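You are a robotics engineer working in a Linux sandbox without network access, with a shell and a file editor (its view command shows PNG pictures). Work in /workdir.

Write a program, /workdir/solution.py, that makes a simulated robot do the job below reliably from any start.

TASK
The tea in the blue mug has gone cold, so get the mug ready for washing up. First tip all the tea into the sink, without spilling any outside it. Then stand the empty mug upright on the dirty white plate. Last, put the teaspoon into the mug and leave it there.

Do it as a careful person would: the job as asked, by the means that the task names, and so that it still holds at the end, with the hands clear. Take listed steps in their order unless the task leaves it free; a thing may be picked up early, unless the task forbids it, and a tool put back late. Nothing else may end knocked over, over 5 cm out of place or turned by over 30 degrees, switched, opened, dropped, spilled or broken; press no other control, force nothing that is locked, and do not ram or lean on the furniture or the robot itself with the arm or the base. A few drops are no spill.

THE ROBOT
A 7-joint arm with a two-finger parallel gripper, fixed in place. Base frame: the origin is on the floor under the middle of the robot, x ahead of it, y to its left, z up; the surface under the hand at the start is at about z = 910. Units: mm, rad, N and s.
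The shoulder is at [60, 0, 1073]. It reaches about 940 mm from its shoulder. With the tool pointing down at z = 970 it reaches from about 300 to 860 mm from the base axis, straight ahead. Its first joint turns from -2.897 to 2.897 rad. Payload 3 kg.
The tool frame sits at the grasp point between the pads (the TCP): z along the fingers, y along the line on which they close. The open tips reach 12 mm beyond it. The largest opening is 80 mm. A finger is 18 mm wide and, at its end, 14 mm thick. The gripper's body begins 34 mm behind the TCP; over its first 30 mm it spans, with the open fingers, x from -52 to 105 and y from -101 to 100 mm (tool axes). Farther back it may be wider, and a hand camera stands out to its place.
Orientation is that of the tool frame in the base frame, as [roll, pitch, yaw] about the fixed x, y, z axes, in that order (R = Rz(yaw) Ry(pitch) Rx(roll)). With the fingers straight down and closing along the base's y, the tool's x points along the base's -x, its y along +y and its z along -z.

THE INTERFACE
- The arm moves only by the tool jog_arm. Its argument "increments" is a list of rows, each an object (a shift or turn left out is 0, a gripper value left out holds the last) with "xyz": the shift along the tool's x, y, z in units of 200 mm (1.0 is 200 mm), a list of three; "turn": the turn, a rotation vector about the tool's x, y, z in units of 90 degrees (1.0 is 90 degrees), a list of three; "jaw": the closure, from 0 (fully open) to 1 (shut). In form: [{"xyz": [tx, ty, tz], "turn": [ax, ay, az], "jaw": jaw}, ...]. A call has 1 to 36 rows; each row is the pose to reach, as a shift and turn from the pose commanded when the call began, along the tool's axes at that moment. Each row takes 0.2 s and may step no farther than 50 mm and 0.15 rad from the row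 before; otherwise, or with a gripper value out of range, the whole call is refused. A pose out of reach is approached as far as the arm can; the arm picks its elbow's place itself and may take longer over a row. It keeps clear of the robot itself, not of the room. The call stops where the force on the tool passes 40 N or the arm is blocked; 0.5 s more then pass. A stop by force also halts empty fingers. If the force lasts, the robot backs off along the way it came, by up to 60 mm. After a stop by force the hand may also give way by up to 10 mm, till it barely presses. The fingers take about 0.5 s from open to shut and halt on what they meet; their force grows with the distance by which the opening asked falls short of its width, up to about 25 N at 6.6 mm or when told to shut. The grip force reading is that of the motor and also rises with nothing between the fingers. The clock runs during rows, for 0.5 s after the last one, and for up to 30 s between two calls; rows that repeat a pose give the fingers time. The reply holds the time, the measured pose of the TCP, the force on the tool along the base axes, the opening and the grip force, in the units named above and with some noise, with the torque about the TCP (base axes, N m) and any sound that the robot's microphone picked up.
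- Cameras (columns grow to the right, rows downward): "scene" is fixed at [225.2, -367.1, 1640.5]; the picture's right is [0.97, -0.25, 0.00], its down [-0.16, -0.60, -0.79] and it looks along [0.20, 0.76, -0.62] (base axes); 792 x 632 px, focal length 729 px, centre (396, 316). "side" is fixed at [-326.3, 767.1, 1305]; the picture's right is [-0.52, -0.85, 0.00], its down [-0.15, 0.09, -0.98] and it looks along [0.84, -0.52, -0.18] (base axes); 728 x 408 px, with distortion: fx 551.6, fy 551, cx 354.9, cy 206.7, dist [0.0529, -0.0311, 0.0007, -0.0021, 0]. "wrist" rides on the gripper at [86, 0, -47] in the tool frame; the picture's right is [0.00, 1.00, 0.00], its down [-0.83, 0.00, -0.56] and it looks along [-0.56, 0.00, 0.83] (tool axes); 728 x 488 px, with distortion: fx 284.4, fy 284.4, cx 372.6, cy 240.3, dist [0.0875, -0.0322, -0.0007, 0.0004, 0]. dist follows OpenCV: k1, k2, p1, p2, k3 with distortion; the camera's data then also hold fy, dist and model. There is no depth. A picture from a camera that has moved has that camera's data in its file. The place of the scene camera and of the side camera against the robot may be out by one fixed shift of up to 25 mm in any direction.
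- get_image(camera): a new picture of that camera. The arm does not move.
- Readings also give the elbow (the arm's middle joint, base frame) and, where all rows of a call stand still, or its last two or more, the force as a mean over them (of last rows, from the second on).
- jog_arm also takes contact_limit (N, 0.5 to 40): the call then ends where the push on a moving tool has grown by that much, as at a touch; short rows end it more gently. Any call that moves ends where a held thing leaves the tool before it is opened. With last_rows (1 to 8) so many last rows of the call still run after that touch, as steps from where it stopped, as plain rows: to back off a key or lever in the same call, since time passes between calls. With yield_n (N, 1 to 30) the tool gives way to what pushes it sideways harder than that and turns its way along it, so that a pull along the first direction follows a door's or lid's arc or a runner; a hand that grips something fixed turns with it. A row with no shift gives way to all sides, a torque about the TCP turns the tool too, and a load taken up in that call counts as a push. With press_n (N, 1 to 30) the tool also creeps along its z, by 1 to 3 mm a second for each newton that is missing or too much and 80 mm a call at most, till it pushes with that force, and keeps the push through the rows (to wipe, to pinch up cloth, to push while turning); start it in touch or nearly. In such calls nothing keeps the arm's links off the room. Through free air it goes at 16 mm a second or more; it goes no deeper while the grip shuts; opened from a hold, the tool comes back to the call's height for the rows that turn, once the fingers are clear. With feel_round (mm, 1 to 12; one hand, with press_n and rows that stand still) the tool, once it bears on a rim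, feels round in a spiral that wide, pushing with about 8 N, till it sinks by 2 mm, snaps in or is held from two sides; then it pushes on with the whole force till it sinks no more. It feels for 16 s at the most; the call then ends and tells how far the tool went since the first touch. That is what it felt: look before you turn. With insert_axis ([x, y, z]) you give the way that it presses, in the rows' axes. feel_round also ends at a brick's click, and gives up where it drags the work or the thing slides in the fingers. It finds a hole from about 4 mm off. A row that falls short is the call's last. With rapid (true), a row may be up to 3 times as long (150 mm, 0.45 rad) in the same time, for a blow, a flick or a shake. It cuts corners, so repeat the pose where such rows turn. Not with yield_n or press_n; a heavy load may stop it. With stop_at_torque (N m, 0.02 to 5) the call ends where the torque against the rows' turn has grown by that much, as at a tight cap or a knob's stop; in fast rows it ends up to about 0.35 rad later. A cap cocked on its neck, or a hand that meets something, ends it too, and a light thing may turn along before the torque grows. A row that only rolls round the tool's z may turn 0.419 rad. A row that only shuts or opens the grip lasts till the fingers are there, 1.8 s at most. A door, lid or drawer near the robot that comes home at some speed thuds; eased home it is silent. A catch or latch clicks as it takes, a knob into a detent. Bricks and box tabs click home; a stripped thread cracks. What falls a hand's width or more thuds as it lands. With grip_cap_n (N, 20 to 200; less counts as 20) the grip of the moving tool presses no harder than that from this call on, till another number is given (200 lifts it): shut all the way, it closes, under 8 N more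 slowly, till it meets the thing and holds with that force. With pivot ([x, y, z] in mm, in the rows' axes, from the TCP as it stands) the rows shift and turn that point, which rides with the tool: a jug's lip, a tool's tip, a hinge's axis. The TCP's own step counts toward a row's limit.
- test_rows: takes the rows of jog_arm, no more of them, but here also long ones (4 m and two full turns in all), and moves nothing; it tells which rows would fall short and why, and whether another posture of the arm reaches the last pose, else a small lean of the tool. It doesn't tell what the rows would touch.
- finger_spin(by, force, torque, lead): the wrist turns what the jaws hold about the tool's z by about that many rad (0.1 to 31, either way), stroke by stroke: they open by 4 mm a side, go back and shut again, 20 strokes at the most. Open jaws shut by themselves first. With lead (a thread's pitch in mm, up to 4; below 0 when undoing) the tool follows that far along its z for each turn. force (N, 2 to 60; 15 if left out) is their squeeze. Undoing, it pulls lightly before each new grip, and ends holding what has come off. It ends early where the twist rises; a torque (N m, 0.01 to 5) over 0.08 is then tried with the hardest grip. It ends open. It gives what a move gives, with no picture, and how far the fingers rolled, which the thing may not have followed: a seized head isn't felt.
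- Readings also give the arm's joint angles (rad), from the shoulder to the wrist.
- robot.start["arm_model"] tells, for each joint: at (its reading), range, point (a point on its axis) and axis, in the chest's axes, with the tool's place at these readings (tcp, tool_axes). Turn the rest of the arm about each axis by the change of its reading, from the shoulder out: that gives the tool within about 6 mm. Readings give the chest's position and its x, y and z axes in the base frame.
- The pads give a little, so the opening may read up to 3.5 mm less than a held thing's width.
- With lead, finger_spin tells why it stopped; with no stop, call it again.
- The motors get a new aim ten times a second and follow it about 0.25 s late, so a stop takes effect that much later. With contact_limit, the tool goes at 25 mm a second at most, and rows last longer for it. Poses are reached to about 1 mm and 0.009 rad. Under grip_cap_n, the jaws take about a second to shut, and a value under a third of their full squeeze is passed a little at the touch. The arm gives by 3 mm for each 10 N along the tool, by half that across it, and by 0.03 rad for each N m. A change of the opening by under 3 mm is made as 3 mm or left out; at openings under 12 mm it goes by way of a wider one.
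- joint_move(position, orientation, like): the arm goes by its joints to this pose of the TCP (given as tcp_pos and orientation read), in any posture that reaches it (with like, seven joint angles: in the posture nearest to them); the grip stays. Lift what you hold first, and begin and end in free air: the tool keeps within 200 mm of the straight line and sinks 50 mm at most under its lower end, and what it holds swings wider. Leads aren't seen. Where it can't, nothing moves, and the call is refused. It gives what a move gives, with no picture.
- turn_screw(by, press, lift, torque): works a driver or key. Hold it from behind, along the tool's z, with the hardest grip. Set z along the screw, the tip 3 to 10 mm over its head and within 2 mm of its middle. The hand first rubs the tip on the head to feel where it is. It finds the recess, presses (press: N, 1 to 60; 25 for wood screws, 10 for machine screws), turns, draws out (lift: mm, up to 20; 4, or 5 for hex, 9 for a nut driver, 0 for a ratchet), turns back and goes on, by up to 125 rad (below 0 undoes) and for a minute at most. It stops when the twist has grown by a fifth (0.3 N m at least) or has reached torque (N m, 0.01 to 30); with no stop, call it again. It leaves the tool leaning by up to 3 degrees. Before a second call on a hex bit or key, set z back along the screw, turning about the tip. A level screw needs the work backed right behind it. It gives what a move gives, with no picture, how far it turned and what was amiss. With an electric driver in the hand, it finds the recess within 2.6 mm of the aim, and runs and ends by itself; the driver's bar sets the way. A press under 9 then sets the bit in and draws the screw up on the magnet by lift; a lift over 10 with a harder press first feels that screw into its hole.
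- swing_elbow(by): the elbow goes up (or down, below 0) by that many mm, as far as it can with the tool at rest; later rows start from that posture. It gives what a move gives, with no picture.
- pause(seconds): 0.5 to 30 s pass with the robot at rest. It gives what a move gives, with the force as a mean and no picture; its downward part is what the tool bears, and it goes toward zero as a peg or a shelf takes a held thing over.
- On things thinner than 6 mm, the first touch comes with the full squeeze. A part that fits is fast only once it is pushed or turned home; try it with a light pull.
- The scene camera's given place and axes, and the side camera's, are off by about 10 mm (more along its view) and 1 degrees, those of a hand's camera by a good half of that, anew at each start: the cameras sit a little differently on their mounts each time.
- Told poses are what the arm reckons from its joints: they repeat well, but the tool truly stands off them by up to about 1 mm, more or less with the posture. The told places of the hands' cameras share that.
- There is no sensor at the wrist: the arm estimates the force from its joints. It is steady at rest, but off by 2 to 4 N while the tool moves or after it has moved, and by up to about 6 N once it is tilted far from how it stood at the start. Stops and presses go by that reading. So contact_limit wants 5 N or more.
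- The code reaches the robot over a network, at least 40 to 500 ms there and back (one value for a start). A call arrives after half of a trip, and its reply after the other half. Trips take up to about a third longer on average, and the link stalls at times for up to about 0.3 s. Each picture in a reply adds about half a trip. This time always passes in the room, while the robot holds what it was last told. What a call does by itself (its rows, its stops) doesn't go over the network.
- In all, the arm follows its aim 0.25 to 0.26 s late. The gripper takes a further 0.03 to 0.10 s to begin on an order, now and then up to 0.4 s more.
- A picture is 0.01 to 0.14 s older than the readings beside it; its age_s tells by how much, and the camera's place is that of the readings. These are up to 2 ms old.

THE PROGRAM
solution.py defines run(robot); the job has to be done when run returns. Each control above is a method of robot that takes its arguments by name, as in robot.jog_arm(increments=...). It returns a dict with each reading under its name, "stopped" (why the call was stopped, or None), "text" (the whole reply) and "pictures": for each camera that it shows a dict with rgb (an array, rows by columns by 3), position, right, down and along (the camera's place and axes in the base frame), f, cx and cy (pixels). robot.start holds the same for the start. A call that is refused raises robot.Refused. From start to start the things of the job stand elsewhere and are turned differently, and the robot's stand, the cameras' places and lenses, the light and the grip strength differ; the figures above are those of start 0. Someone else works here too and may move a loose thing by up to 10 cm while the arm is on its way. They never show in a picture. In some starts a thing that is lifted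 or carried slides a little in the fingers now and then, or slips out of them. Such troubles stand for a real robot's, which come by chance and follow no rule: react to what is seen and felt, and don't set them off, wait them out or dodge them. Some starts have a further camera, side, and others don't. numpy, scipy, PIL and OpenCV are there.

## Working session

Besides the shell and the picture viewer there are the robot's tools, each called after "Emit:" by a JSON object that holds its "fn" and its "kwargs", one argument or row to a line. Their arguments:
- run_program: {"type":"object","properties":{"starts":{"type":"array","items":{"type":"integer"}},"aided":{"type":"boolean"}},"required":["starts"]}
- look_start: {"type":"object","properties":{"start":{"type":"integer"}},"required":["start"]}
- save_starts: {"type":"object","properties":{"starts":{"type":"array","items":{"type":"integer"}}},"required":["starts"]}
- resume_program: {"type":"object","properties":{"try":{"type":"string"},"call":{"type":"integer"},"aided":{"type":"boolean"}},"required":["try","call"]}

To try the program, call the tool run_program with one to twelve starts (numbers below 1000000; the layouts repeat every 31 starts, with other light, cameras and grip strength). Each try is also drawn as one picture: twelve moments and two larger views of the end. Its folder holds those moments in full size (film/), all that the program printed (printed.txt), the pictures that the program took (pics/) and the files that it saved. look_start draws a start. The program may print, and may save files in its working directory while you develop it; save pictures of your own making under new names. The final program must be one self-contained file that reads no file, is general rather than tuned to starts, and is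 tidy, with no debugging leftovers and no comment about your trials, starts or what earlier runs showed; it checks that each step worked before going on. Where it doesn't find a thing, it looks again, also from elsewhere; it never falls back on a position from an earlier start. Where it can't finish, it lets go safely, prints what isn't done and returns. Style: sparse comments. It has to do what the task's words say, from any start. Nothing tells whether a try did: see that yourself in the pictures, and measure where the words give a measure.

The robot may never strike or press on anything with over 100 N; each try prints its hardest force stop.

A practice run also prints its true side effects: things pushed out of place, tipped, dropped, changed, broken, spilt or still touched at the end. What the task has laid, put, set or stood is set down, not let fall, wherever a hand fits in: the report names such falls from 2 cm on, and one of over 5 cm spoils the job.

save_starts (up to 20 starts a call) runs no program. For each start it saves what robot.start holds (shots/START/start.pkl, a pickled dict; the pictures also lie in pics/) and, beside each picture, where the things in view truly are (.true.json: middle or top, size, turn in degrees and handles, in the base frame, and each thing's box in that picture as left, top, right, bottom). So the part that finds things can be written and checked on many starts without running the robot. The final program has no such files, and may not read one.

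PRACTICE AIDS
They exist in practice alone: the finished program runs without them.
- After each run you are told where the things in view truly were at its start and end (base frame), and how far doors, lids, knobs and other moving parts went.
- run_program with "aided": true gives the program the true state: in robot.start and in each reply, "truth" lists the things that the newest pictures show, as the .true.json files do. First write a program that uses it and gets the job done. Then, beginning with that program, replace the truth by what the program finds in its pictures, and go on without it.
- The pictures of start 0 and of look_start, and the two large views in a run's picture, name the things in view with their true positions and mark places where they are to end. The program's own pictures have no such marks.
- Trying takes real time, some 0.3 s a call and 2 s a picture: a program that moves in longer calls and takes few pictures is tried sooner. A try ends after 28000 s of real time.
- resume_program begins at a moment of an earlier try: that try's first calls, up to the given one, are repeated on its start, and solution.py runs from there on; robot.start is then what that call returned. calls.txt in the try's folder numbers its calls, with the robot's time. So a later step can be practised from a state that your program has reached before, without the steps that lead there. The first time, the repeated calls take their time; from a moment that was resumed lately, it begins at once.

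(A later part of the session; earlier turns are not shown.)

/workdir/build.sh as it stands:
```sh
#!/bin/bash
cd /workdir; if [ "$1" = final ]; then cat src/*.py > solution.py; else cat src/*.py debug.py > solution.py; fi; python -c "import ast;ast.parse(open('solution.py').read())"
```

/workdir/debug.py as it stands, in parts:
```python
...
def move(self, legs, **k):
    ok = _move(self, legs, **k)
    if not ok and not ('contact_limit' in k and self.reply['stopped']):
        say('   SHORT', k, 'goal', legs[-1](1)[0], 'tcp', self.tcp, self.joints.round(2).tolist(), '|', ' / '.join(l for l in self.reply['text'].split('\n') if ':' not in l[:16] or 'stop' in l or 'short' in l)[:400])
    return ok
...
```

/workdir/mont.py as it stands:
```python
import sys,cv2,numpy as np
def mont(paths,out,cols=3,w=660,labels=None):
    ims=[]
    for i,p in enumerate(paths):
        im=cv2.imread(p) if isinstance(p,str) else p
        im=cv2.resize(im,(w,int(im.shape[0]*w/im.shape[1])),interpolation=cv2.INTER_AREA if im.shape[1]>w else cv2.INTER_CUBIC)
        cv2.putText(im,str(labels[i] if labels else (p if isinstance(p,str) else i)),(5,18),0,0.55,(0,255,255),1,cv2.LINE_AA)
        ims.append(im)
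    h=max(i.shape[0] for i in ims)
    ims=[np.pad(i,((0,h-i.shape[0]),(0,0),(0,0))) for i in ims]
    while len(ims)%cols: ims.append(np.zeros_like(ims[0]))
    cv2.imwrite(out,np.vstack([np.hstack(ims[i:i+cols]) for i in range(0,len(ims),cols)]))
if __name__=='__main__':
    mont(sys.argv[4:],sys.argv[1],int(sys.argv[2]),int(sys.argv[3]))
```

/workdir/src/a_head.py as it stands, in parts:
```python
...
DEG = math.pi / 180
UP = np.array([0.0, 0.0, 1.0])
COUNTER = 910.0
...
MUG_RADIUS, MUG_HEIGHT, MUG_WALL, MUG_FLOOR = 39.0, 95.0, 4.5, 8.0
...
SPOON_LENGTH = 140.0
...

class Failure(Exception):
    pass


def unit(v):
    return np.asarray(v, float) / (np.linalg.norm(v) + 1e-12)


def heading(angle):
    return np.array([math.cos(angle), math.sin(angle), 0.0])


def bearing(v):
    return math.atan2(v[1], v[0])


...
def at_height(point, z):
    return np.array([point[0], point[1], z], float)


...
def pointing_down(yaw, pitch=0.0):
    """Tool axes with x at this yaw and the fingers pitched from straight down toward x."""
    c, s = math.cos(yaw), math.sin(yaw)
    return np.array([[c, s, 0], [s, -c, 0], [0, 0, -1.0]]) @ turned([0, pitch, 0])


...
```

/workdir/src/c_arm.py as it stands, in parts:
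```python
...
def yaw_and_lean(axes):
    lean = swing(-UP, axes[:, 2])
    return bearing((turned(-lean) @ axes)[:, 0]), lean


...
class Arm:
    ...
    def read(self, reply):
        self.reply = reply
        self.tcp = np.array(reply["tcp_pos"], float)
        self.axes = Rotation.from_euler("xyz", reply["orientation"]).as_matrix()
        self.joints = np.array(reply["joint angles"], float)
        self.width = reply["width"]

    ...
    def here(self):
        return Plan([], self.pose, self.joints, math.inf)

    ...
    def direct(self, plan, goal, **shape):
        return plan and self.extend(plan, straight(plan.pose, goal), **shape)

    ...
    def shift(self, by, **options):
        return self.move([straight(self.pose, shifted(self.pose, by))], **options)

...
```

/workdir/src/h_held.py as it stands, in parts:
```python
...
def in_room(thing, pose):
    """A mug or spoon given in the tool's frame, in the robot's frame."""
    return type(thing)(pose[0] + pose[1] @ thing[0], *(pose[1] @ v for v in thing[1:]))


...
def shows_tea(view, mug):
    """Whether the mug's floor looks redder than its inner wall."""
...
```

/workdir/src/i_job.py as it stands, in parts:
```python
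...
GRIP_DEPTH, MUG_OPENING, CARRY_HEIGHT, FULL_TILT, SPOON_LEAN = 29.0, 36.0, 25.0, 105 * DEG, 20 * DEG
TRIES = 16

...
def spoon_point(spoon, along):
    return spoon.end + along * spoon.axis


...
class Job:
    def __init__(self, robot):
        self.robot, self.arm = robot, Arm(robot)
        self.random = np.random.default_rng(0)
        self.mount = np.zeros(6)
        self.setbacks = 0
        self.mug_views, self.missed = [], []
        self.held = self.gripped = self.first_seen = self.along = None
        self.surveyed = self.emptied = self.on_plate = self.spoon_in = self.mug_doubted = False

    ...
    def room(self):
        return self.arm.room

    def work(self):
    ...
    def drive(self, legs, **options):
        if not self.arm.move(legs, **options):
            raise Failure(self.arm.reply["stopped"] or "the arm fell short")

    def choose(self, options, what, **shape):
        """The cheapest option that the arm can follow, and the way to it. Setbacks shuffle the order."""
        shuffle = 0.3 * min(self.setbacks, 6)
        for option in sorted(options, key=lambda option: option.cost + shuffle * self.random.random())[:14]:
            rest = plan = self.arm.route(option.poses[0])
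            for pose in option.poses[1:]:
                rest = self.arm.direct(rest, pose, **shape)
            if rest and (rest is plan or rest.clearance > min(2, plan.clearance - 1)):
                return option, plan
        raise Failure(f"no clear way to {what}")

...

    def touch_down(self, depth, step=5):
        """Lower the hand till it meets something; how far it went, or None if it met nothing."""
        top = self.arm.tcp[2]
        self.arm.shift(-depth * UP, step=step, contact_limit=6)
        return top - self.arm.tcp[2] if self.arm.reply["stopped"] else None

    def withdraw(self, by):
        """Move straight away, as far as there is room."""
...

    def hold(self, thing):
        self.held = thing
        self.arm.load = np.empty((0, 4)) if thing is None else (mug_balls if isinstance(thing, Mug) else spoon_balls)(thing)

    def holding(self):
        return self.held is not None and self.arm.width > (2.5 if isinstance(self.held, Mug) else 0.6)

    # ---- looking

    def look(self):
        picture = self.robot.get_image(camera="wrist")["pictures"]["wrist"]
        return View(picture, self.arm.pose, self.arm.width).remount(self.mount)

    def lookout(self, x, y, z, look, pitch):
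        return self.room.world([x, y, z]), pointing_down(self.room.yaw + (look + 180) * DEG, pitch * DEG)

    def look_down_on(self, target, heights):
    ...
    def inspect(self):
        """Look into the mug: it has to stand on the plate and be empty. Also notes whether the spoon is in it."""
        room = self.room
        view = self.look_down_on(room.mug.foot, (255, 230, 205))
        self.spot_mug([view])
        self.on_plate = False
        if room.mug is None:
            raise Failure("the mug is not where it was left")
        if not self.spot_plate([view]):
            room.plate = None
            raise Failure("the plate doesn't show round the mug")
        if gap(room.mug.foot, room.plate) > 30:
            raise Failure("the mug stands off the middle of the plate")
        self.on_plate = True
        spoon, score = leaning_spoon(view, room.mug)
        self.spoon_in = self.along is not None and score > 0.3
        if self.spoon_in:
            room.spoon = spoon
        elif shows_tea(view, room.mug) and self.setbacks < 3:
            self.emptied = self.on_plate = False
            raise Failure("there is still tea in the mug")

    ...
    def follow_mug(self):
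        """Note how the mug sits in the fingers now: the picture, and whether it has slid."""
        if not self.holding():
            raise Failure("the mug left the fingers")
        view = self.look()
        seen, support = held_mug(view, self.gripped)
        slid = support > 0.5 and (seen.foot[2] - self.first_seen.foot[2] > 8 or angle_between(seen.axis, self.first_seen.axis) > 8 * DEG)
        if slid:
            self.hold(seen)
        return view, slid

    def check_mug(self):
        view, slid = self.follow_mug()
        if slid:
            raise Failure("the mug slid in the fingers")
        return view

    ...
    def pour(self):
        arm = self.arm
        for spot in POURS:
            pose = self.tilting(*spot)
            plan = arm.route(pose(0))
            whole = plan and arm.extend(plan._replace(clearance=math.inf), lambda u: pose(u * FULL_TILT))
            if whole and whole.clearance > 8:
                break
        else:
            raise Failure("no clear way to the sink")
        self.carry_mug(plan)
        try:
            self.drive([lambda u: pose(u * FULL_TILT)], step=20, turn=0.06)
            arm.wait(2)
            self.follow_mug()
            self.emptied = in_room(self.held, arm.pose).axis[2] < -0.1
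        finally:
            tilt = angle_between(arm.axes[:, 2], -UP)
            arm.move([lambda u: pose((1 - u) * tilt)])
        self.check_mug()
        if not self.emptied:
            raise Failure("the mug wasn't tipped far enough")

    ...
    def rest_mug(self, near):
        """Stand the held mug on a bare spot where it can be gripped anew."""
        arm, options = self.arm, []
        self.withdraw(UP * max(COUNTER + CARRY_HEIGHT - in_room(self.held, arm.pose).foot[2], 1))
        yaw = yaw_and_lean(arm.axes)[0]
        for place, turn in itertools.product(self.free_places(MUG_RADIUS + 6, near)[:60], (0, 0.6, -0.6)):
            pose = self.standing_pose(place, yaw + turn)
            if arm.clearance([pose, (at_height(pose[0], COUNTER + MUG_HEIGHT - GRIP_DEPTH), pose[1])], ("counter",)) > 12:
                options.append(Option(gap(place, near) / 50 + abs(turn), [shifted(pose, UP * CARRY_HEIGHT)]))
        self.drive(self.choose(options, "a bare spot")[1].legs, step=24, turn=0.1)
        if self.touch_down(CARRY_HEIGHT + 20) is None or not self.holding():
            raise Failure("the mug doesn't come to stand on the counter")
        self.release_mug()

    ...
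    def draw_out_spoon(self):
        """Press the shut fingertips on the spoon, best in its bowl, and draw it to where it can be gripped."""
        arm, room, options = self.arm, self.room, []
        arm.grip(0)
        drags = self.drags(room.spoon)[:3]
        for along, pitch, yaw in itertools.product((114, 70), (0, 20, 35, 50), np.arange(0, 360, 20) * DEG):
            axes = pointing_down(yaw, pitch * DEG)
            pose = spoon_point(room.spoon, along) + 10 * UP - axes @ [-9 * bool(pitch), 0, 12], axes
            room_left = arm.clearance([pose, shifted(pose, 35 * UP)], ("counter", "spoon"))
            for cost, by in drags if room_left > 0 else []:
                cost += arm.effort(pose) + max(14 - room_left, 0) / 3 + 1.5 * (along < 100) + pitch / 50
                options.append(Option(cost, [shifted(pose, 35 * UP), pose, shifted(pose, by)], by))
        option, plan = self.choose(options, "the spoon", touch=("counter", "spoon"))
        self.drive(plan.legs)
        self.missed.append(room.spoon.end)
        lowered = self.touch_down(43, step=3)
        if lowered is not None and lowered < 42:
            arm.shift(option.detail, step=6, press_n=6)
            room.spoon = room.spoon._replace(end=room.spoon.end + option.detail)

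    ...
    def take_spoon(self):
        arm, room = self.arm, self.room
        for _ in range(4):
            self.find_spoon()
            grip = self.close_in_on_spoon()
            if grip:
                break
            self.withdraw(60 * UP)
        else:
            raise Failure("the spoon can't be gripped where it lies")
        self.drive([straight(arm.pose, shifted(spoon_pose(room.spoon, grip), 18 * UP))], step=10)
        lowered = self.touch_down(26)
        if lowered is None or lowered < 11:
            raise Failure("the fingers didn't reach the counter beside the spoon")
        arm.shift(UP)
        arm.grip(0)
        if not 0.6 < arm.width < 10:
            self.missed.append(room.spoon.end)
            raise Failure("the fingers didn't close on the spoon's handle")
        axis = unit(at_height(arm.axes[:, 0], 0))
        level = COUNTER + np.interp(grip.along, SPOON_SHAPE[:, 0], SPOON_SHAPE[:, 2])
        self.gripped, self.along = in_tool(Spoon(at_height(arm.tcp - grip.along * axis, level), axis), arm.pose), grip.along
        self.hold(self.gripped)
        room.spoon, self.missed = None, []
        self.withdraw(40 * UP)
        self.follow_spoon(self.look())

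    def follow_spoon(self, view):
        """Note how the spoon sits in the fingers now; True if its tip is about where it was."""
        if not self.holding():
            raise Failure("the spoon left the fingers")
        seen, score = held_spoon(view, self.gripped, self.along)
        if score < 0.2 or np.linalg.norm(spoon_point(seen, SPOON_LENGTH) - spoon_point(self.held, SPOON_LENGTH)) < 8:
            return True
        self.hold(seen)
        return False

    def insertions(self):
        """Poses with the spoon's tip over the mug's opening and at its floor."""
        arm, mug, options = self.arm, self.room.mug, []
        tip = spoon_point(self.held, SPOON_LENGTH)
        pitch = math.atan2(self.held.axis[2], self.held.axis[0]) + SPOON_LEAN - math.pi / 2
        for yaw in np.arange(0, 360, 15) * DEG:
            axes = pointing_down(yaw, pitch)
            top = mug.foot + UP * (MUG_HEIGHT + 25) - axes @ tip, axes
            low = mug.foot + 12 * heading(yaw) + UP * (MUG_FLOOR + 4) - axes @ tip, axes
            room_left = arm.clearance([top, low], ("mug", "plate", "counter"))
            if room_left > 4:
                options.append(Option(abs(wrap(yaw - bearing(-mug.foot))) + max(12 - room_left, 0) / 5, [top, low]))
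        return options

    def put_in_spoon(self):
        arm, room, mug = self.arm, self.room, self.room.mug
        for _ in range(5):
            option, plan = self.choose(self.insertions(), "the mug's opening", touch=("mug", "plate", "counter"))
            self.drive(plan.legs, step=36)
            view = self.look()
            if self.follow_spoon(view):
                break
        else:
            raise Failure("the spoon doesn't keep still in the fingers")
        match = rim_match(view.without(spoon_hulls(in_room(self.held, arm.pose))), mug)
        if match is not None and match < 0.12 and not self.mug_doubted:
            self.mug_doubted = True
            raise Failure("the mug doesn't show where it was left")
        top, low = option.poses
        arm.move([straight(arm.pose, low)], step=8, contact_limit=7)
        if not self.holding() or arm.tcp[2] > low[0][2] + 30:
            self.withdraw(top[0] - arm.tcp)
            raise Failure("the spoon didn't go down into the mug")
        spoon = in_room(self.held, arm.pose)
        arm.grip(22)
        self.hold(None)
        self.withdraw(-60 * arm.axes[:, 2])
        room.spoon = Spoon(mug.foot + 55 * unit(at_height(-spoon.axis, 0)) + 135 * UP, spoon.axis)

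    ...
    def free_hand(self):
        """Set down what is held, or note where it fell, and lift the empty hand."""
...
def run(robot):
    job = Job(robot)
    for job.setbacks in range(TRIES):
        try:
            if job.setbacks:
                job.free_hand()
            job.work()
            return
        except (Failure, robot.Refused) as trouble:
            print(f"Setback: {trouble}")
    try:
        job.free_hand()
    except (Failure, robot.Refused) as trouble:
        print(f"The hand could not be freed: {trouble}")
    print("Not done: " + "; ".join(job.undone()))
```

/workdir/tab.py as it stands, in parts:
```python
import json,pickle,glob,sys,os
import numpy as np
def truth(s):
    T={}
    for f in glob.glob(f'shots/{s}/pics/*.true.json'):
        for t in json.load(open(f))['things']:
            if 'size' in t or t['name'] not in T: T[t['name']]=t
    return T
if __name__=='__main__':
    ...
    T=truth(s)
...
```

Emit:
{"fn": "resume_program", "kwargs": {
  "try": "021_start18",
  "call": 70,
  "aided": true
}}

```text
start 18: the program ran to its end; ended at 187 s after 21 calls; force stops 0; side effects: none; picture: runs/022_start18/film.png
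truly, at the start (base frame, mm): mug middle [413.0, 340.0, 957.0], turned -117.0 degrees; sink bowl middle [257.0, 708.0, 752.0], turned -45.0 degrees; side plate middle [574.0, 203.0, 920.0], turned 7.0 degrees; teaspoon middle [509.0, 483.0, 917.0], turned 133.0 degrees; lid middle [832.0, 138.0, 1111.0], turned -40.0 degrees; steel milk jug middle [724.0, 59.0, 965.0], turned -145.0 degrees; long life milk carton middle [832.0, 138.0, 1011.0], turned -40.0 degrees
truly, at the end (base frame, mm): mug middle [590.0, 206.0, 964.0], turned 16.0 degrees; sink bowl middle [257.0, 708.0, 752.0], turned -45.0 degrees; side plate middle [574.0, 203.0, 920.0], turned 7.0 degrees; teaspoon middle [515.0, 480.0, 917.0], turned 132.0 degrees; dish brush middle [672.0, 459.0, 930.0], turned 135.0 degrees; soap pump middle [594.0, 630.0, 1037.0], slid to -0.0 (shut 0.0, open 13.0); washing-up liquid middle [740.0, 541.0, 1022.0], turned -35.0 degrees; tea tin middle [832.0, 393.0, 966.0], turned -45.0 degrees; lid middle [832.0, 393.0, 1017.0], turned -45.0 degrees; tap lever middle [465.0, 831.0, 982.0], turned to 0.0 degrees (shut 0.0, open 40.0); tap spout middle [367.0, 818.0, 1182.0], turned to 0.0 degrees (shut 0.0, open 60.0); long life milk carton middle [832.0, 138.0, 1011.0], turned -40.0 degrees; steel milk jug middle [724.0, 59.0, 965.0], turned -145.0 degrees
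truly, parts that move: tap spout turns from 0 (shut) to 60 (open) degrees: 0 at the start, 0 to 0 on the way, 0 at the end; soap pump slides from 0 (shut) to 13 (open) mm: -0 at the start, -0 to -0 on the way, -0 at the end; tap lever turns from 0 (shut) to 40 (open) degrees: 0 at the start, 0 to 0 on the way, 0 at the end
18.0 [530.6 462.8 923.9]
[530.7 462.8 924.9] [-0.3, -1.7, -0.1]
[530.7 462.9 924.9] 6.8 29.1 [-0.3, -1.7, -0.2]
True [530.7 462.7 928.8] 6.8 28.8 179.2 ([510.0, 485.0, 921.0], [913.0, 930.0])
True [530.9 462.9 933. ] 6.8 28.7 180.4 ([510.0, 485.0, 925.0], [917.0, 934.0])
True [530.6 462.3 936.3] 6.8 28.8 181.7 ([510.0, 484.0, 929.0], [920.0, 937.0])
True [530.5 462.2 946.5] 6.8 28.7 182.8 ([510.0, 484.0, 939.0], [931.0, 947.0])
False [530.7 462.5 956.9] 0.0 22.7 184.4 ([515.0, 480.0, 917.0], [909.0, 925.0])
True [530.5 462.3 967. ] 0.0 22.1 185.5 ([515.0, 480.0, 917.0], [909.0, 925.0])
True [530.5 462.2 976.9] 0.0 22.5 186.7 ([515.0, 480.0, 917.0], [909.0, 925.0])
```

```bash
cd /workdir && python - <<'E'
from dev import *
f=sorted(glob.glob('runs/022_start18/pics/*wrist.png'))[-9:-1]
mont([(255*(cv2.imread(p)[:400,230:520]/255)**0.7).astype(np.uint8) for p in f[:2]+f[4:8]],'v/pic.png',6,320,['open','shut','12','22','32','42'])
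E
```

```text
(no output)
```

View /workdir/v/pic.png

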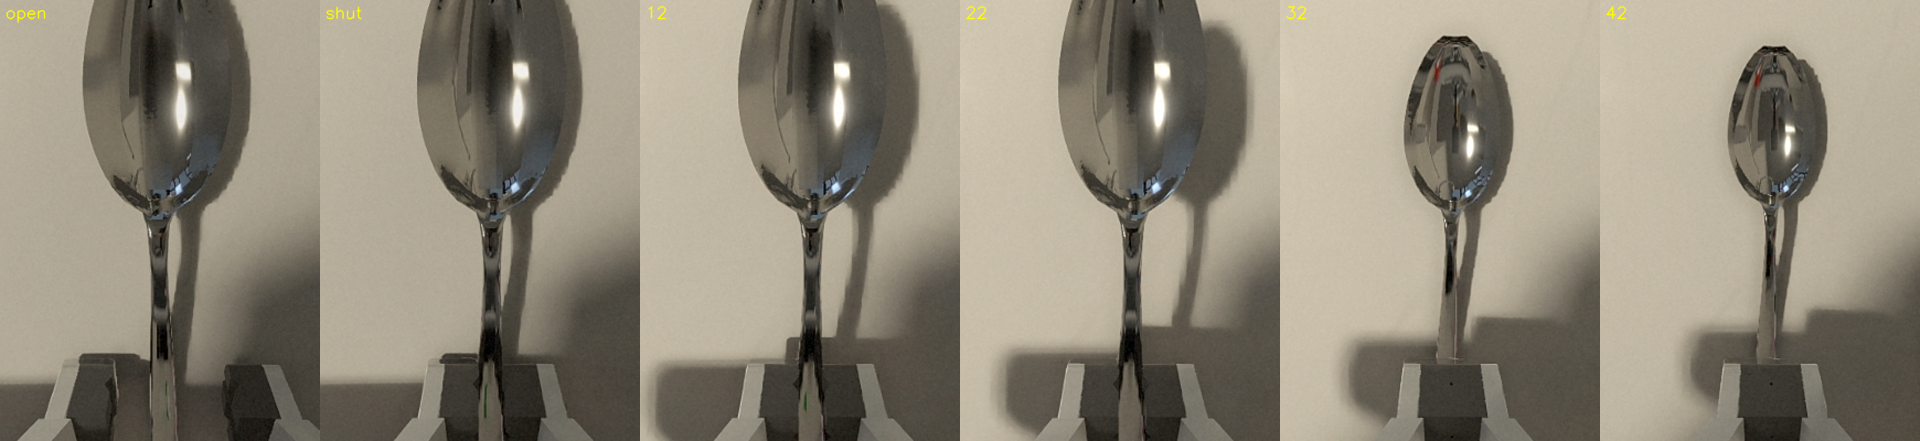

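```bash
cd /workdir && python - <<'E'
p='src/i_job.py'; s=open(p).read()
def rep(a,b):
    global s
    assert s.count(a)==1,(s.count(a),a); s=s.replace(a,b)
rep('TRIES = 16','TRIES = 30')
rep('        self.setbacks = 0\n','        self.snags = 0\n')
rep('''        if not self.arm.move(legs, **options):
''','''        if not self.arm.move(legs, **options):
            self.check_hold()
''')
rep('''Setbacks shuffle the order."""
        shuffle = 0.3 * min(self.setbacks, 6)''','''Snags shuffle the order."""
        shuffle = 0.3 * min(self.snags, 6)''')
rep('def touch_down(self, depth, step=5):','def touch_down(self, depth):')
rep('self.arm.shift(-depth * UP, step=step, contact_limit=6)','self.arm.shift(-depth * UP, step=3, contact_limit=6)')
rep('self.touch_down(43, step=3)','self.touch_down(43)')
rep('''    # ---- looking
''','''    def check_hold(self):
        if self.held and not self.holding():
            raise Slip(f"the {type(self.held).__name__.lower()} left the fingers")

    # ---- looking
''')
rep('''        if not self.holding():
            raise Failure("the mug left the fingers")
''','''        self.check_hold()
''')
rep('''        if not self.holding():
            raise Failure("the spoon left the fingers")
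''','''        self.check_hold()
''')
rep('raise Failure("the mug slid in the fingers")','raise Slip("the mug slid in the fingers")')
rep('shows_tea(view, room.mug) and self.setbacks < 3:\n','shows_tea(view, room.mug) and self.pours < 2:\n')
rep('        self.snags = 0\n','        self.snags = self.pours = 0\n')
rep('''            self.emptied = in_room(self.held, arm.pose).axis[2] < -0.1
''','''            self.emptied = in_room(self.held, arm.pose).axis[2] < -0.1
            self.pours += self.emptied
''')
rep('''self.withdraw(UP * max(COUNTER + CARRY_HEIGHT - in_room(self.held, arm.pose).foot[2], 1))''','''self.withdraw(UP * max(COUNTER + CARRY_HEIGHT - in_room(self.held, arm.pose).foot[2], 12))''')
rep('''        self.withdraw(40 * UP)
        self.follow_spoon(self.look())
''','''        self.withdraw(40 * UP)
        self.follow_spoon(self.look())
        self.hang_spoon()

    def hanging_pose(self, tip, yaw):
        """The tool's pose in which the held spoon hangs bowl down, with its tip at this point."""
        axes = pointing_down(yaw, bearing(self.held.axis[::2]) + SPOON_LEAN - math.pi / 2)
        return tip - axes @ spoon_point(self.held, SPOON_LENGTH), axes

    def hang_spoon(self):
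        """Turn the bowl down where there is room for it, before the spoon is carried anywhere."""
        arm = self.arm
        for height, back in itertools.product((30, 75, 120), (0, 40)):
            yaw = yaw_and_lean(arm.axes)[0]
            plan = arm.direct(arm.here(), self.hanging_pose(at_height(arm.tcp + (35 - back) * heading(yaw), COUNTER + height), yaw))
            if plan and plan.clearance > 10:
                return self.drive(plan.legs)
''')
rep('''        arm, mug, options = self.arm, self.room.mug, []
        tip = spoon_point(self.held, SPOON_LENGTH)
        pitch = math.atan2(self.held.axis[2], self.held.axis[0]) + SPOON_LEAN - math.pi / 2
        for yaw in np.arange(0, 360, 15) * DEG:
            axes = pointing_down(yaw, pitch)
            top = mug.foot + UP * (MUG_HEIGHT + 25) - axes @ tip, axes
            low = mug.foot + 12 * heading(yaw) + UP * (MUG_FLOOR + 4) - axes @ tip, axes
''','''        arm, mug, options = self.arm, self.room.mug, []
        for yaw in np.arange(0, 360, 15) * DEG:
            top = self.hanging_pose(mug.foot + UP * (MUG_HEIGHT + 25), yaw)
            low = self.hanging_pose(mug.foot + 12 * heading(yaw) + UP * (MUG_FLOOR + 4), yaw)
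''')
rep('''        if not self.holding() or arm.tcp[2] > low[0][2] + 30:''','''        self.check_hold()
        if arm.tcp[2] > low[0][2] + 30:''')
rep('''    for job.setbacks in range(TRIES):
        try:
            if job.setbacks:
                job.free_hand()
            job.work()
            return
        except (Failure, robot.Refused) as trouble:
            print(f"Setback: {trouble}")
''','''    for _ in range(TRIES):
        try:
            job.free_hand()
            job.work()
            return
        except (Failure, robot.Refused) as trouble:
            print(f"Setback: {trouble}")
            job.snags += not isinstance(trouble, Slip)
''')
open(p,'w').write(s)
p='src/a_head.py'; s=open(p).read()
rep('''class Failure(Exception):
    pass
''','''class Failure(Exception):
    """A step didn't work."""


class Slip(Failure):
    """A held thing moved in the fingers or left them."""
''')
open(p,'w').write(s)
s=open('debug.py').read()
rep("if not ok and not ('contact_limit' in k and self.reply['stopped']):","if not ok and ('40 N' in str(self.reply['stopped']) or not ('contact_limit' in k and self.reply['stopped'])):")
open('debug.py','w').write(s)
E
grep -n setbacks src/*.py; ./build.sh
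```

```text
(no output)
```

Emit:
{"fn": "run_program", "kwargs": {
  "starts": [19,20,21,22,23,24,25,26,27,28,29,30],
  "aided": true
}}

```text
start 19: the program ran to its end; ended at 225 s after 82 calls; force stops 1, the hardest at 40 N; side effects: none; picture: runs/023_start19/film.png
truly, at the start (base frame, mm): mug middle [451.0, 480.0, 957.0], turned -142.0 degrees; sink bowl middle [257.0, 708.0, 752.0], turned -45.0 degrees; side plate middle [544.0, 143.0, 920.0], turned 56.0 degrees; teaspoon middle [467.0, 312.0, 917.0], turned 60.0 degrees
truly, at the end (base frame, mm): mug middle [560.0, 153.0, 964.0], turned 26.0 degrees; sink bowl middle [257.0, 708.0, 752.0], turned -45.0 degrees; side plate middle [544.0, 143.0, 920.0], turned 56.0 degrees; teaspoon middle [563.0, 150.0, 986.0], turned -165.0 degrees; steel milk jug middle [634.0, -31.0, 965.0], turned -145.0 degrees; lid middle [832.0, 138.0, 1111.0], turned -40.0 degrees; long life milk carton middle [832.0, 138.0, 1011.0], turned -40.0 degrees; lid middle [832.0, 393.0, 1017.0], turned -45.0 degrees; dish brush middle [672.0, 459.0, 930.0], turned 135.0 degrees
truly, parts that move: tap spout turns from 0 (shut) to 60 (open) degrees: 0 at the start, 0 to 0 on the way, 0 at the end; soap pump slides from 0 (shut) to 13 (open) mm: -0 at the start, -0 to -0 on the way, -0 at the end; tap lever turns from 0 (shut) to 40 (open) degrees: 0 at the start, 0 to 0 on the way, 0 at the end

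start 20: the program ran to its end; ended at 374 s after 154 calls; force stops 0; side effects: none; picture: runs/023_start20/film.png
truly, at the start (base frame, mm): mug middle [361.0, 394.0, 957.0], turned 15.0 degrees; sink bowl middle [257.0, 779.0, 752.0], turned -45.0 degrees; side plate middle [641.0, 354.0, 920.0], turned -137.0 degrees; teaspoon middle [461.0, 522.0, 917.0], turned -86.0 degrees
truly, at the end (base frame, mm): mug middle [654.0, 363.0, 964.0], turned 30.0 degrees; sink bowl middle [257.0, 779.0, 752.0], turned -45.0 degrees; side plate middle [641.0, 354.0, 920.0], turned -137.0 degrees; teaspoon middle [654.0, 364.0, 985.0], turned -152.0 degrees; lid middle [832.0, 209.0, 1111.0], turned -40.0 degrees; lid middle [832.0, 464.0, 1017.0], turned -45.0 degrees; long life milk carton middle [832.0, 209.0, 1011.0], turned -40.0 degrees; dish brush middle [672.0, 530.0, 930.0], turned 135.0 degrees; steel milk jug middle [655.0, 61.0, 965.0], turned -145.0 degrees; tea tin middle [832.0, 464.0, 966.0], turned -45.0 degrees; washing-up liquid middle [740.0, 612.0, 1022.0], turned -35.0 degrees; soap pump middle [594.0, 701.0, 1037.0], slid to -0.0 (shut 0.0, open 13.0)
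truly, parts that move: tap spout turns from 0 (shut) to 60 (open) degrees: 0 at the start, 0 to 0 on the way, 0 at the end; soap pump slides from 0 (shut) to 13 (open) mm: -0 at the start, -0 to -0 on the way, -0 at the end; tap lever turns from 0 (shut) to 40 (open) degrees: 0 at the start, 0 to 0 on the way, 0 at the end
Setback: the mug slid in the fingers
Setback: the spoon left the fingers

start 21: the program ran to its end; ended at 265 s after 99 calls; force stops 0; side effects: none; picture: runs/023_start21/film.png
truly, at the start (base frame, mm): mug middle [416.0, 456.0, 957.0], turned 45.0 degrees; sink bowl middle [257.0, 708.0, 752.0], turned -45.0 degrees; side plate middle [506.0, 251.0, 920.0], turned -104.0 degrees; teaspoon middle [502.0, 516.0, 918.0], turned -32.0 degrees
truly, at the end (base frame, mm): mug middle [523.0, 253.0, 964.0], turned 0.0 degrees; sink bowl middle [257.0, 708.0, 752.0], turned -45.0 degrees; side plate middle [506.0, 251.0, 920.0], turned -104.0 degrees; teaspoon middle [523.0, 263.0, 986.0], turned -150.0 degrees; dish brush middle [672.0, 460.0, 930.0], turned 135.0 degrees; steel milk jug middle [728.0, 63.0, 965.0], turned -145.0 degrees; lid middle [832.0, 139.0, 1111.0], turned -40.0 degrees; long life milk carton middle [832.0, 139.0, 1011.0], turned -40.0 degrees; lid middle [832.0, 393.0, 1017.0], turned -45.0 degrees; tea tin middle [832.0, 393.0, 966.0], turned -45.0 degrees; washing-up liquid middle [740.0, 542.0, 1022.0], turned -35.0 degrees; soap pump middle [594.0, 630.0, 1037.0], slid to -0.0 (shut 0.0, open 13.0)
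truly, parts that move: tap spout turns from 0 (shut) to 60 (open) degrees: 0 at the start, 0 to 0 on the way, 0 at the end; soap pump slides from 0 (shut) to 13 (open) mm: -0 at the start, -0 to -0 on the way, -0 at the end; tap lever turns from 0 (shut) to 40 (open) degrees: 0 at the start, 0 to 0 on the way, 0 at the end

start 22: the program ran to its end; ended at 192 s after 83 calls; force stops 0; side effects: none; picture: runs/023_start22/film.png
truly, at the start (base frame, mm): mug middle [501.0, 400.0, 957.0], turned -30.0 degrees; sink bowl middle [328.0, 708.0, 752.0], turned -45.0 degrees; side plate middle [616.0, 149.0, 920.0], turned -46.0 degrees; teaspoon middle [719.0, 375.0, 917.0], turned 144.0 degrees
truly, at the end (base frame, mm): mug middle [628.0, 142.0, 964.0], turned -29.0 degrees; sink bowl middle [328.0, 708.0, 752.0], turned -45.0 degrees; side plate middle [616.0, 149.0, 920.0], turned -46.0 degrees; teaspoon middle [630.0, 151.0, 985.0], turned -179.0 degrees; steel milk jug middle [715.0, -20.0, 965.0], turned -145.0 degrees; lid middle [902.0, 138.0, 1111.0], turned -40.0 degrees; long life milk carton middle [902.0, 138.0, 1011.0], turned -40.0 degrees; lid middle [902.0, 393.0, 1017.0], turned -45.0 degrees
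truly, parts that move: tap spout turns from 0 (shut) to 60 (open) degrees: 0 at the start, 0 to 0 on the way, 0 at the end; soap pump slides from 0 (shut) to 13 (open) mm: -0 at the start, -0 to -0 on the way, -0 at the end; tap lever turns from 0 (shut) to 40 (open) degrees: 0 at the start, 0 to 0 on the way, 0 at the end

start 23: the program ran to its end; ended at 219 s after 84 calls; force stops 0; side effects: none; picture: runs/023_start23/film.png
truly, at the start (base frame, mm): mug middle [407.0, 335.0, 957.0], turned -36.0 degrees; sink bowl middle [257.0, 708.0, 752.0], turned -45.0 degrees; side plate middle [535.0, 134.0, 920.0], turned -49.0 degrees; teaspoon middle [595.0, 418.0, 917.0], turned 115.0 degrees; tap spout middle [367.0, 818.0, 1182.0], turned to 0.0 degrees (shut 0.0, open 60.0)
truly, at the end (base frame, mm): mug middle [552.0, 129.0, 964.0], turned -15.0 degrees; sink bowl middle [257.0, 708.0, 752.0], turned -45.0 degrees; side plate middle [535.0, 134.0, 920.0], turned -49.0 degrees; teaspoon middle [553.0, 139.0, 985.0], turned -165.0 degrees; steel milk jug middle [672.0, 7.0, 965.0], turned -145.0 degrees; lid middle [832.0, 138.0, 1111.0], turned -40.0 degrees; long life milk carton middle [832.0, 138.0, 1011.0], turned -40.0 degrees; lid middle [832.0, 393.0, 1017.0], turned -45.0 degrees
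truly, parts that move: tap spout turns from 0 (shut) to 60 (open) degrees: 0 at the start, 0 to 0 on the way, 0 at the end; soap pump slides from 0 (shut) to 13 (open) mm: -0 at the start, -0 to -0 on the way, -0 at the end; tap lever turns from 0 (shut) to 40 (open) degrees: 0 at the start, 0 to 0 on the way, 0 at the end

start 24: the program ran to its end; ended at 230 s after 91 calls; force stops 0; side effects: none; picture: runs/023_start24/film.png
truly, at the start (base frame, mm): mug middle [341.0, 347.0, 957.0], turned 175.0 degrees; sink bowl middle [257.0, 708.0, 752.0], turned -45.0 degrees; side plate middle [525.0, 192.0, 920.0], turned 130.0 degrees; teaspoon middle [502.0, 420.0, 917.0], turned 43.0 degrees; tap spout middle [367.0, 818.0, 1182.0], turned to 0.0 degrees (shut 0.0, open 60.0)
truly, at the end (base frame, mm): mug middle [542.0, 197.0, 964.0], turned 15.0 degrees; sink bowl middle [257.0, 708.0, 752.0], turned -45.0 degrees; side plate middle [525.0, 192.0, 920.0], turned 130.0 degrees; teaspoon middle [512.0, 184.0, 984.0], turned 5.0 degrees; lid middle [832.0, 139.0, 1111.0], turned -40.0 degrees; long life milk carton middle [832.0, 139.0, 1011.0], turned -40.0 degrees; steel milk jug middle [723.0, -7.0, 965.0], turned -145.0 degrees; dish brush middle [672.0, 460.0, 930.0], turned 135.0 degrees; lid middle [832.0, 393.0, 1017.0], turned -45.0 degrees; tea tin middle [832.0, 393.0, 966.0], turned -45.0 degrees; washing-up liquid middle [740.0, 542.0, 1022.0], turned -35.0 degrees; soap pump middle [594.0, 630.0, 1037.0], slid to -0.0 (shut 0.0, open 13.0)
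truly, parts that move: tap spout turns from 0 (shut) to 60 (open) degrees: 0 at the start, 0 to 0 on the way, 0 at the end; soap pump slides from 0 (shut) to 13 (open) mm: -0 at the start, -0 to -0 on the way, -0 at the end; tap lever turns from 0 (shut) to 40 (open) degrees: 0 at the start, 0 to 0 on the way, 0 at the end
Setback: the spoon left the fingers

start 25: the program ran to its end; ended at 191 s after 81 calls; force stops 0; side effects: none; picture: runs/023_start25/film.png
truly, at the start (base frame, mm): mug middle [393.0, 398.0, 957.0], turned 106.0 degrees; sink bowl middle [257.0, 708.0, 752.0], turned -45.0 degrees; side plate middle [505.0, 230.0, 920.0], turned 43.0 degrees; teaspoon middle [564.0, 416.0, 917.0], turned 144.0 degrees
truly, at the end (base frame, mm): mug middle [489.0, 240.0, 964.0], turned 147.0 degrees; sink bowl middle [257.0, 708.0, 752.0], turned -45.0 degrees; side plate middle [505.0, 230.0, 920.0], turned 43.0 degrees; teaspoon middle [520.0, 238.0, 985.0], turned -150.0 degrees; steel milk jug middle [721.0, 57.0, 965.0], turned -145.0 degrees; lid middle [832.0, 138.0, 1111.0], turned -40.0 degrees; dish brush middle [672.0, 459.0, 930.0], turned 135.0 degrees; long life milk carton middle [832.0, 138.0, 1011.0], turned -40.0 degrees; lid middle [832.0, 393.0, 1017.0], turned -45.0 degrees; soap pump middle [594.0, 630.0, 1037.0], slid to -0.0 (shut 0.0, open 13.0)
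truly, parts that move: tap spout turns from 0 (shut) to 60 (open) degrees: 0 at the start, 0 to 0 on the way, 0 at the end; soap pump slides from 0 (shut) to 13 (open) mm: -0 at the start, -0 to -0 on the way, -0 at the end; tap lever turns from 0 (shut) to 40 (open) degrees: 0 at the start, 0 to 0 on the way, 0 at the end

start 26: the program ran to its end; ended at 203 s after 87 calls; force stops 0; side effects: none; picture: runs/023_start26/film.png
truly, at the start (base frame, mm): mug middle [649.0, 71.0, 957.0], turned -152.0 degrees; sink bowl middle [682.0, 369.0, 752.0], turned -90.0 degrees; side plate middle [503.0, -271.0, 920.0], turned 1.0 degrees; teaspoon middle [578.0, -103.0, 917.0], turned 168.0 degrees
truly, at the end (base frame, mm): mug middle [516.0, -281.0, 964.0], turned -30.0 degrees; sink bowl middle [682.0, 369.0, 752.0], turned -90.0 degrees; side plate middle [503.0, -271.0, 920.0], turned 1.0 degrees; teaspoon middle [515.0, -286.0, 986.0], turned 149.0 degrees; lid middle [686.0, -440.0, 1111.0], turned -85.0 degrees; steel milk jug middle [506.0, -473.0, 965.0], turned 170.0 degrees; long life milk carton middle [686.0, -440.0, 1011.0], turned -85.0 degrees; lid middle [866.0, -260.0, 1017.0], turned -90.0 degrees; tea tin middle [866.0, -260.0, 966.0], turned -90.0 degrees
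truly, parts that move: tap spout turns from 0 (shut) to 60 (open) degrees: 0 at the start, 0 to 0 on the way, 0 at the end; soap pump slides from 0 (shut) to 13 (open) mm: -0 at the start, -0 to -0 on the way, -0 at the end; tap lever turns from 0 (shut) to 40 (open) degrees: 0 at the start, 0 to 0 on the way, 0 at the end

start 27: the program ran to its end; ended at 201 s after 84 calls; force stops 0; side effects: none; picture: runs/023_start27/film.png
truly, at the start (base frame, mm): mug middle [340.0, 356.0, 957.0], turned 69.0 degrees; sink bowl middle [257.0, 779.0, 752.0], turned -45.0 degrees; side plate middle [563.0, 266.0, 920.0], turned 136.0 degrees; teaspoon middle [500.0, 555.0, 917.0], turned 146.0 degrees; steel milk jug middle [654.0, 60.0, 965.0], turned -145.0 degrees; lid middle [832.0, 209.0, 1111.0], turned -40.0 degrees
truly, at the end (base frame, mm): mug middle [581.0, 268.0, 964.0], turned 0.0 degrees; sink bowl middle [257.0, 779.0, 752.0], turned -45.0 degrees; side plate middle [563.0, 266.0, 920.0], turned 136.0 degrees; teaspoon middle [579.0, 277.0, 985.0], turned -151.0 degrees; lid middle [832.0, 209.0, 1111.0], turned -40.0 degrees; steel milk jug middle [654.0, 60.0, 965.0], turned -145.0 degrees; long life milk carton middle [832.0, 209.0, 1011.0], turned -40.0 degrees; dish brush middle [672.0, 530.0, 930.0], turned 135.0 degrees; lid middle [832.0, 464.0, 1017.0], turned -45.0 degrees; tea tin middle [832.0, 464.0, 966.0], turned -45.0 degrees; washing-up liquid middle [740.0, 612.0, 1022.0], turned -35.0 degrees; soap pump middle [594.0, 701.0, 1037.0], slid to -0.0 (shut 0.0, open 13.0)
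truly, parts that move: tap spout turns from 0 (shut) to 60 (open) degrees: 0 at the start, 0 to 0 on the way, 0 at the end; soap pump slides from 0 (shut) to 13 (open) mm: -0 at the start, -0 to -0 on the way, -0 at the end; tap lever turns from 0 (shut) to 40 (open) degrees: 0 at the start, 0 to 0 on the way, 0 at the end

start 28: the program ran to its end; ended at 279 s after 129 calls; force stops 0; side effects: none; picture: runs/023_start28/film.png
truly, at the start (base frame, mm): mug middle [358.0, 429.0, 957.0], turned -57.0 degrees; sink bowl middle [257.0, 779.0, 752.0], turned -45.0 degrees; side plate middle [472.0, 247.0, 920.0], turned -58.0 degrees; teaspoon middle [552.0, 562.0, 917.0], turned -53.0 degrees
truly, at the end (base frame, mm): mug middle [489.0, 244.0, 964.0], turned -11.0 degrees; sink bowl middle [257.0, 779.0, 752.0], turned -45.0 degrees; side plate middle [472.0, 247.0, 920.0], turned -58.0 degrees; teaspoon middle [470.0, 260.0, 982.0], turned -123.0 degrees; lid middle [832.0, 209.0, 1111.0], turned -40.0 degrees; steel milk jug middle [728.0, 58.0, 965.0], turned -145.0 degrees; long life milk carton middle [832.0, 209.0, 1011.0], turned -40.0 degrees; dish brush middle [672.0, 530.0, 930.0], turned 135.0 degrees
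truly, parts that move: tap spout turns from 0 (shut) to 60 (open) degrees: 0 at the start, 0 to 0 on the way, 0 at the end; soap pump slides from 0 (shut) to 13 (open) mm: -0 at the start, -0 to -0 on the way, -0 at the end; tap lever turns from 0 (shut) to 40 (open) degrees: 0 at the start, 0 to 0 on the way, 0 at the end
Setback: the spoon left the fingers
Setback: the spoon left the fingers
Setback: the spoon left the fingers

start 29: the program ran to its end; ended at 209 s after 83 calls; force stops 0; side effects: none; picture: runs/023_start29/film.png
truly, at the start (base frame, mm): mug middle [312.0, 358.0, 958.0], turned 50.0 degrees; sink bowl middle [257.0, 708.0, 752.0], turned -45.0 degrees; side plate middle [636.0, 283.0, 920.0], turned 45.0 degrees; teaspoon middle [413.0, 295.0, 917.0], turned 39.0 degrees; lid middle [832.0, 138.0, 1111.0], turned -40.0 degrees; steel milk jug middle [668.0, 3.0, 965.0], turned -145.0 degrees; long life milk carton middle [832.0, 138.0, 1011.0], turned -40.0 degrees; lid middle [832.0, 393.0, 1017.0], turned -45.0 degrees
truly, at the end (base frame, mm): mug middle [635.0, 299.0, 964.0], turned 87.0 degrees; sink bowl middle [257.0, 708.0, 752.0], turned -45.0 degrees; side plate middle [636.0, 283.0, 920.0], turned 45.0 degrees; teaspoon middle [649.0, 290.0, 985.0], turned -150.0 degrees; lid middle [832.0, 138.0, 1111.0], turned -40.0 degrees; long life milk carton middle [832.0, 138.0, 1011.0], turned -40.0 degrees; steel milk jug middle [668.0, 3.0, 965.0], turned -145.0 degrees; lid middle [832.0, 393.0, 1017.0], turned -45.0 degrees; tea tin middle [832.0, 393.0, 966.0], turned -45.0 degrees; dish brush middle [672.0, 459.0, 930.0], turned 135.0 degrees; washing-up liquid middle [740.0, 541.0, 1022.0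], turned -35.0 degrees; soap pump middle [594.0, 630.0, 1037.0], slid to -0.0 (shut 0.0, open 13.0)
truly, parts that move: tap spout turns from 0 (shut) to 60 (open) degrees: 0 at the start, 0 to 0 on the way, 0 at the end; soap pump slides from 0 (shut) to 13 (open) mm: -0 at the start, -0 to -0 on the way, -0 at the end; tap lever turns from 0 (shut) to 40 (open) degrees: 0 at the start, 0 to 0 on the way, 0 at the end; left service counter cupboard door turns from 0 (shut) to 94 (open) degrees: 0 at the start, 0 to 0 on the way, 0 at the end

start 30: the program ran to its end; ended at 237 s after 94 calls; force stops 0; side effects: none; picture: runs/023_start30/film.png
truly, at the start (base frame, mm): mug middle [449.0, 328.0, 957.0], turned 75.0 degrees; sink bowl middle [293.0, 673.0, 752.0], turned -45.0 degrees; side plate middle [583.0, 162.0, 920.0], turned 165.0 degrees; teaspoon middle [522.0, 467.0, 918.0], turned -41.0 degrees; soap pump middle [630.0, 595.0, 1037.0], slid to -0.0 (shut 0.0, open 13.0); tap spout middle [403.0, 783.0, 1182.0], turned to 0.0 degrees (shut 0.0, open 60.0)
truly, at the end (base frame, mm): mug middle [602.0, 166.0, 964.0], turned 5.0 degrees; sink bowl middle [293.0, 673.0, 752.0], turned -45.0 degrees; side plate middle [583.0, 162.0, 920.0], turned 165.0 degrees; teaspoon middle [601.0, 169.0, 985.0], turned -167.0 degrees; steel milk jug middle [757.0, 22.0, 965.0], turned -145.0 degrees; lid middle [867.0, 103.0, 1111.0], turned -40.0 degrees; long life milk carton middle [867.0, 103.0, 1011.0], turned -40.0 degrees; lid middle [867.0, 358.0, 1017.0], turned -45.0 degrees; dish brush middle [707.0, 424.0, 930.0], turned 135.0 degrees; tea tin middle [867.0, 358.0, 966.0], turned -45.0 degrees; washing-up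 liquid middle [775.0, 506.0, 1022.0], turned -35.0 degrees; soap pump middle [630.0, 595.0, 1037.0], slid to -0.0 (shut 0.0, open 13.0)
truly, parts that move: soap pump slides from 0 (shut) to 13 (open) mm: -0 at the start, -0 to -0 on the way, -0 at the end; tap spout turns from 0 (shut) to 60 (open) degrees: 0 at the start, 0 to 0 on the way, 0 at the end; tap lever turns from 0 (shut) to 40 (open) degrees: 0 at the start, 0 to 0 on the way, 0 at the end
```

```bash
cd /workdir && ls && cat tr.sh && wc -l src/*.py && ./tr.sh 023_start19
```

```text
aided1.py
base.py
build.sh
debug.py
dev.py
ex1.py
ex2.py
ex3.py
ex4.py
ex5.py
ex6.py
ex7.py
ex_drag.py
ex_grip.py
geo.py
heldset.pkl
kin.py
mont.py
pic.py
pics
resume.py
runs
shots
solution.py
src
start0
t_dim.py
t_fs.py
t_h2.py
t_h3.py
t_held.py
t_hs.py
t_hs2.py
t_lean.py
t_log.py
t_mug.py
t_plate.py
t_pour.py
t_rim.py
t_sink.py
t_sp0.py
t_sp1.py
t_sp2.py
t_sp3.py
t_sp4.py
t_spoon.py
t_stereo.py
tab.py
tr.sh
v
#!/bin/bash
# short digest of a run's trace
for r in "$@"; do for d in runs/${r}*; do echo "== $d"; grep -E "FAIL|SHORT|choose the (spoon|mug n|plate)|touch_down|held_spoon|rim_match|leaning|draw_out|overview|rest_mug t|lay_spoon t|search t|fit_room" $d/trace.txt | grep -v "FAIL in choose" | sed -e 's/  */ /g' -e 's/SpoonGrip//; s/ [0-9]*s$//' | head -${N:-30} | cut -c1-${W:-130}; done; done
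  112 src/a_head.py
   72 src/b_room.py
  241 src/c_arm.py
   92 src/d_view.py
   79 src/e_sink.py
  125 src/f_mug.py
  113 src/g_flat.py
   54 src/g_more_clutter.py
  128 src/h_held.py
  720 src/i_job.py
 1736 total
== runs/023_start19
1 fit_room [256.6 701.8 910. ] 0.77
9 fit_room [259.4 707.4 910. ] 0.80
9 choose the mug n=12 cost 1.1 legs 1 clear 19
18 choose the plate n=36 cost 0.8 legs 2 clear 14
23 touch_down 16.800000000000068 z 983.8
25 leaning_spoon 0.10
26 choose the spoon n=24 cost 4.0 legs 1 clear 19 (along=50, pitch=25, opening=32)
28 SHORT {'step': 3, 'contact_limit': 6} goal [459.6 295. 916.8] tcp [458.9 295.7 924.8] [2.25, -0.27, -1.73, 2.64, -0.34, 0.1, -3
28 touch_down 18.0 z 924.8
29 held_spoon [ 0.2 1.6 -0.8] 0.47 w5.6
30 held_spoon [ 0.3 -0. -0.8] 0.49 w5.6
30 rim_match 0.6162271891857395
31 leaning_spoon 0.70
```

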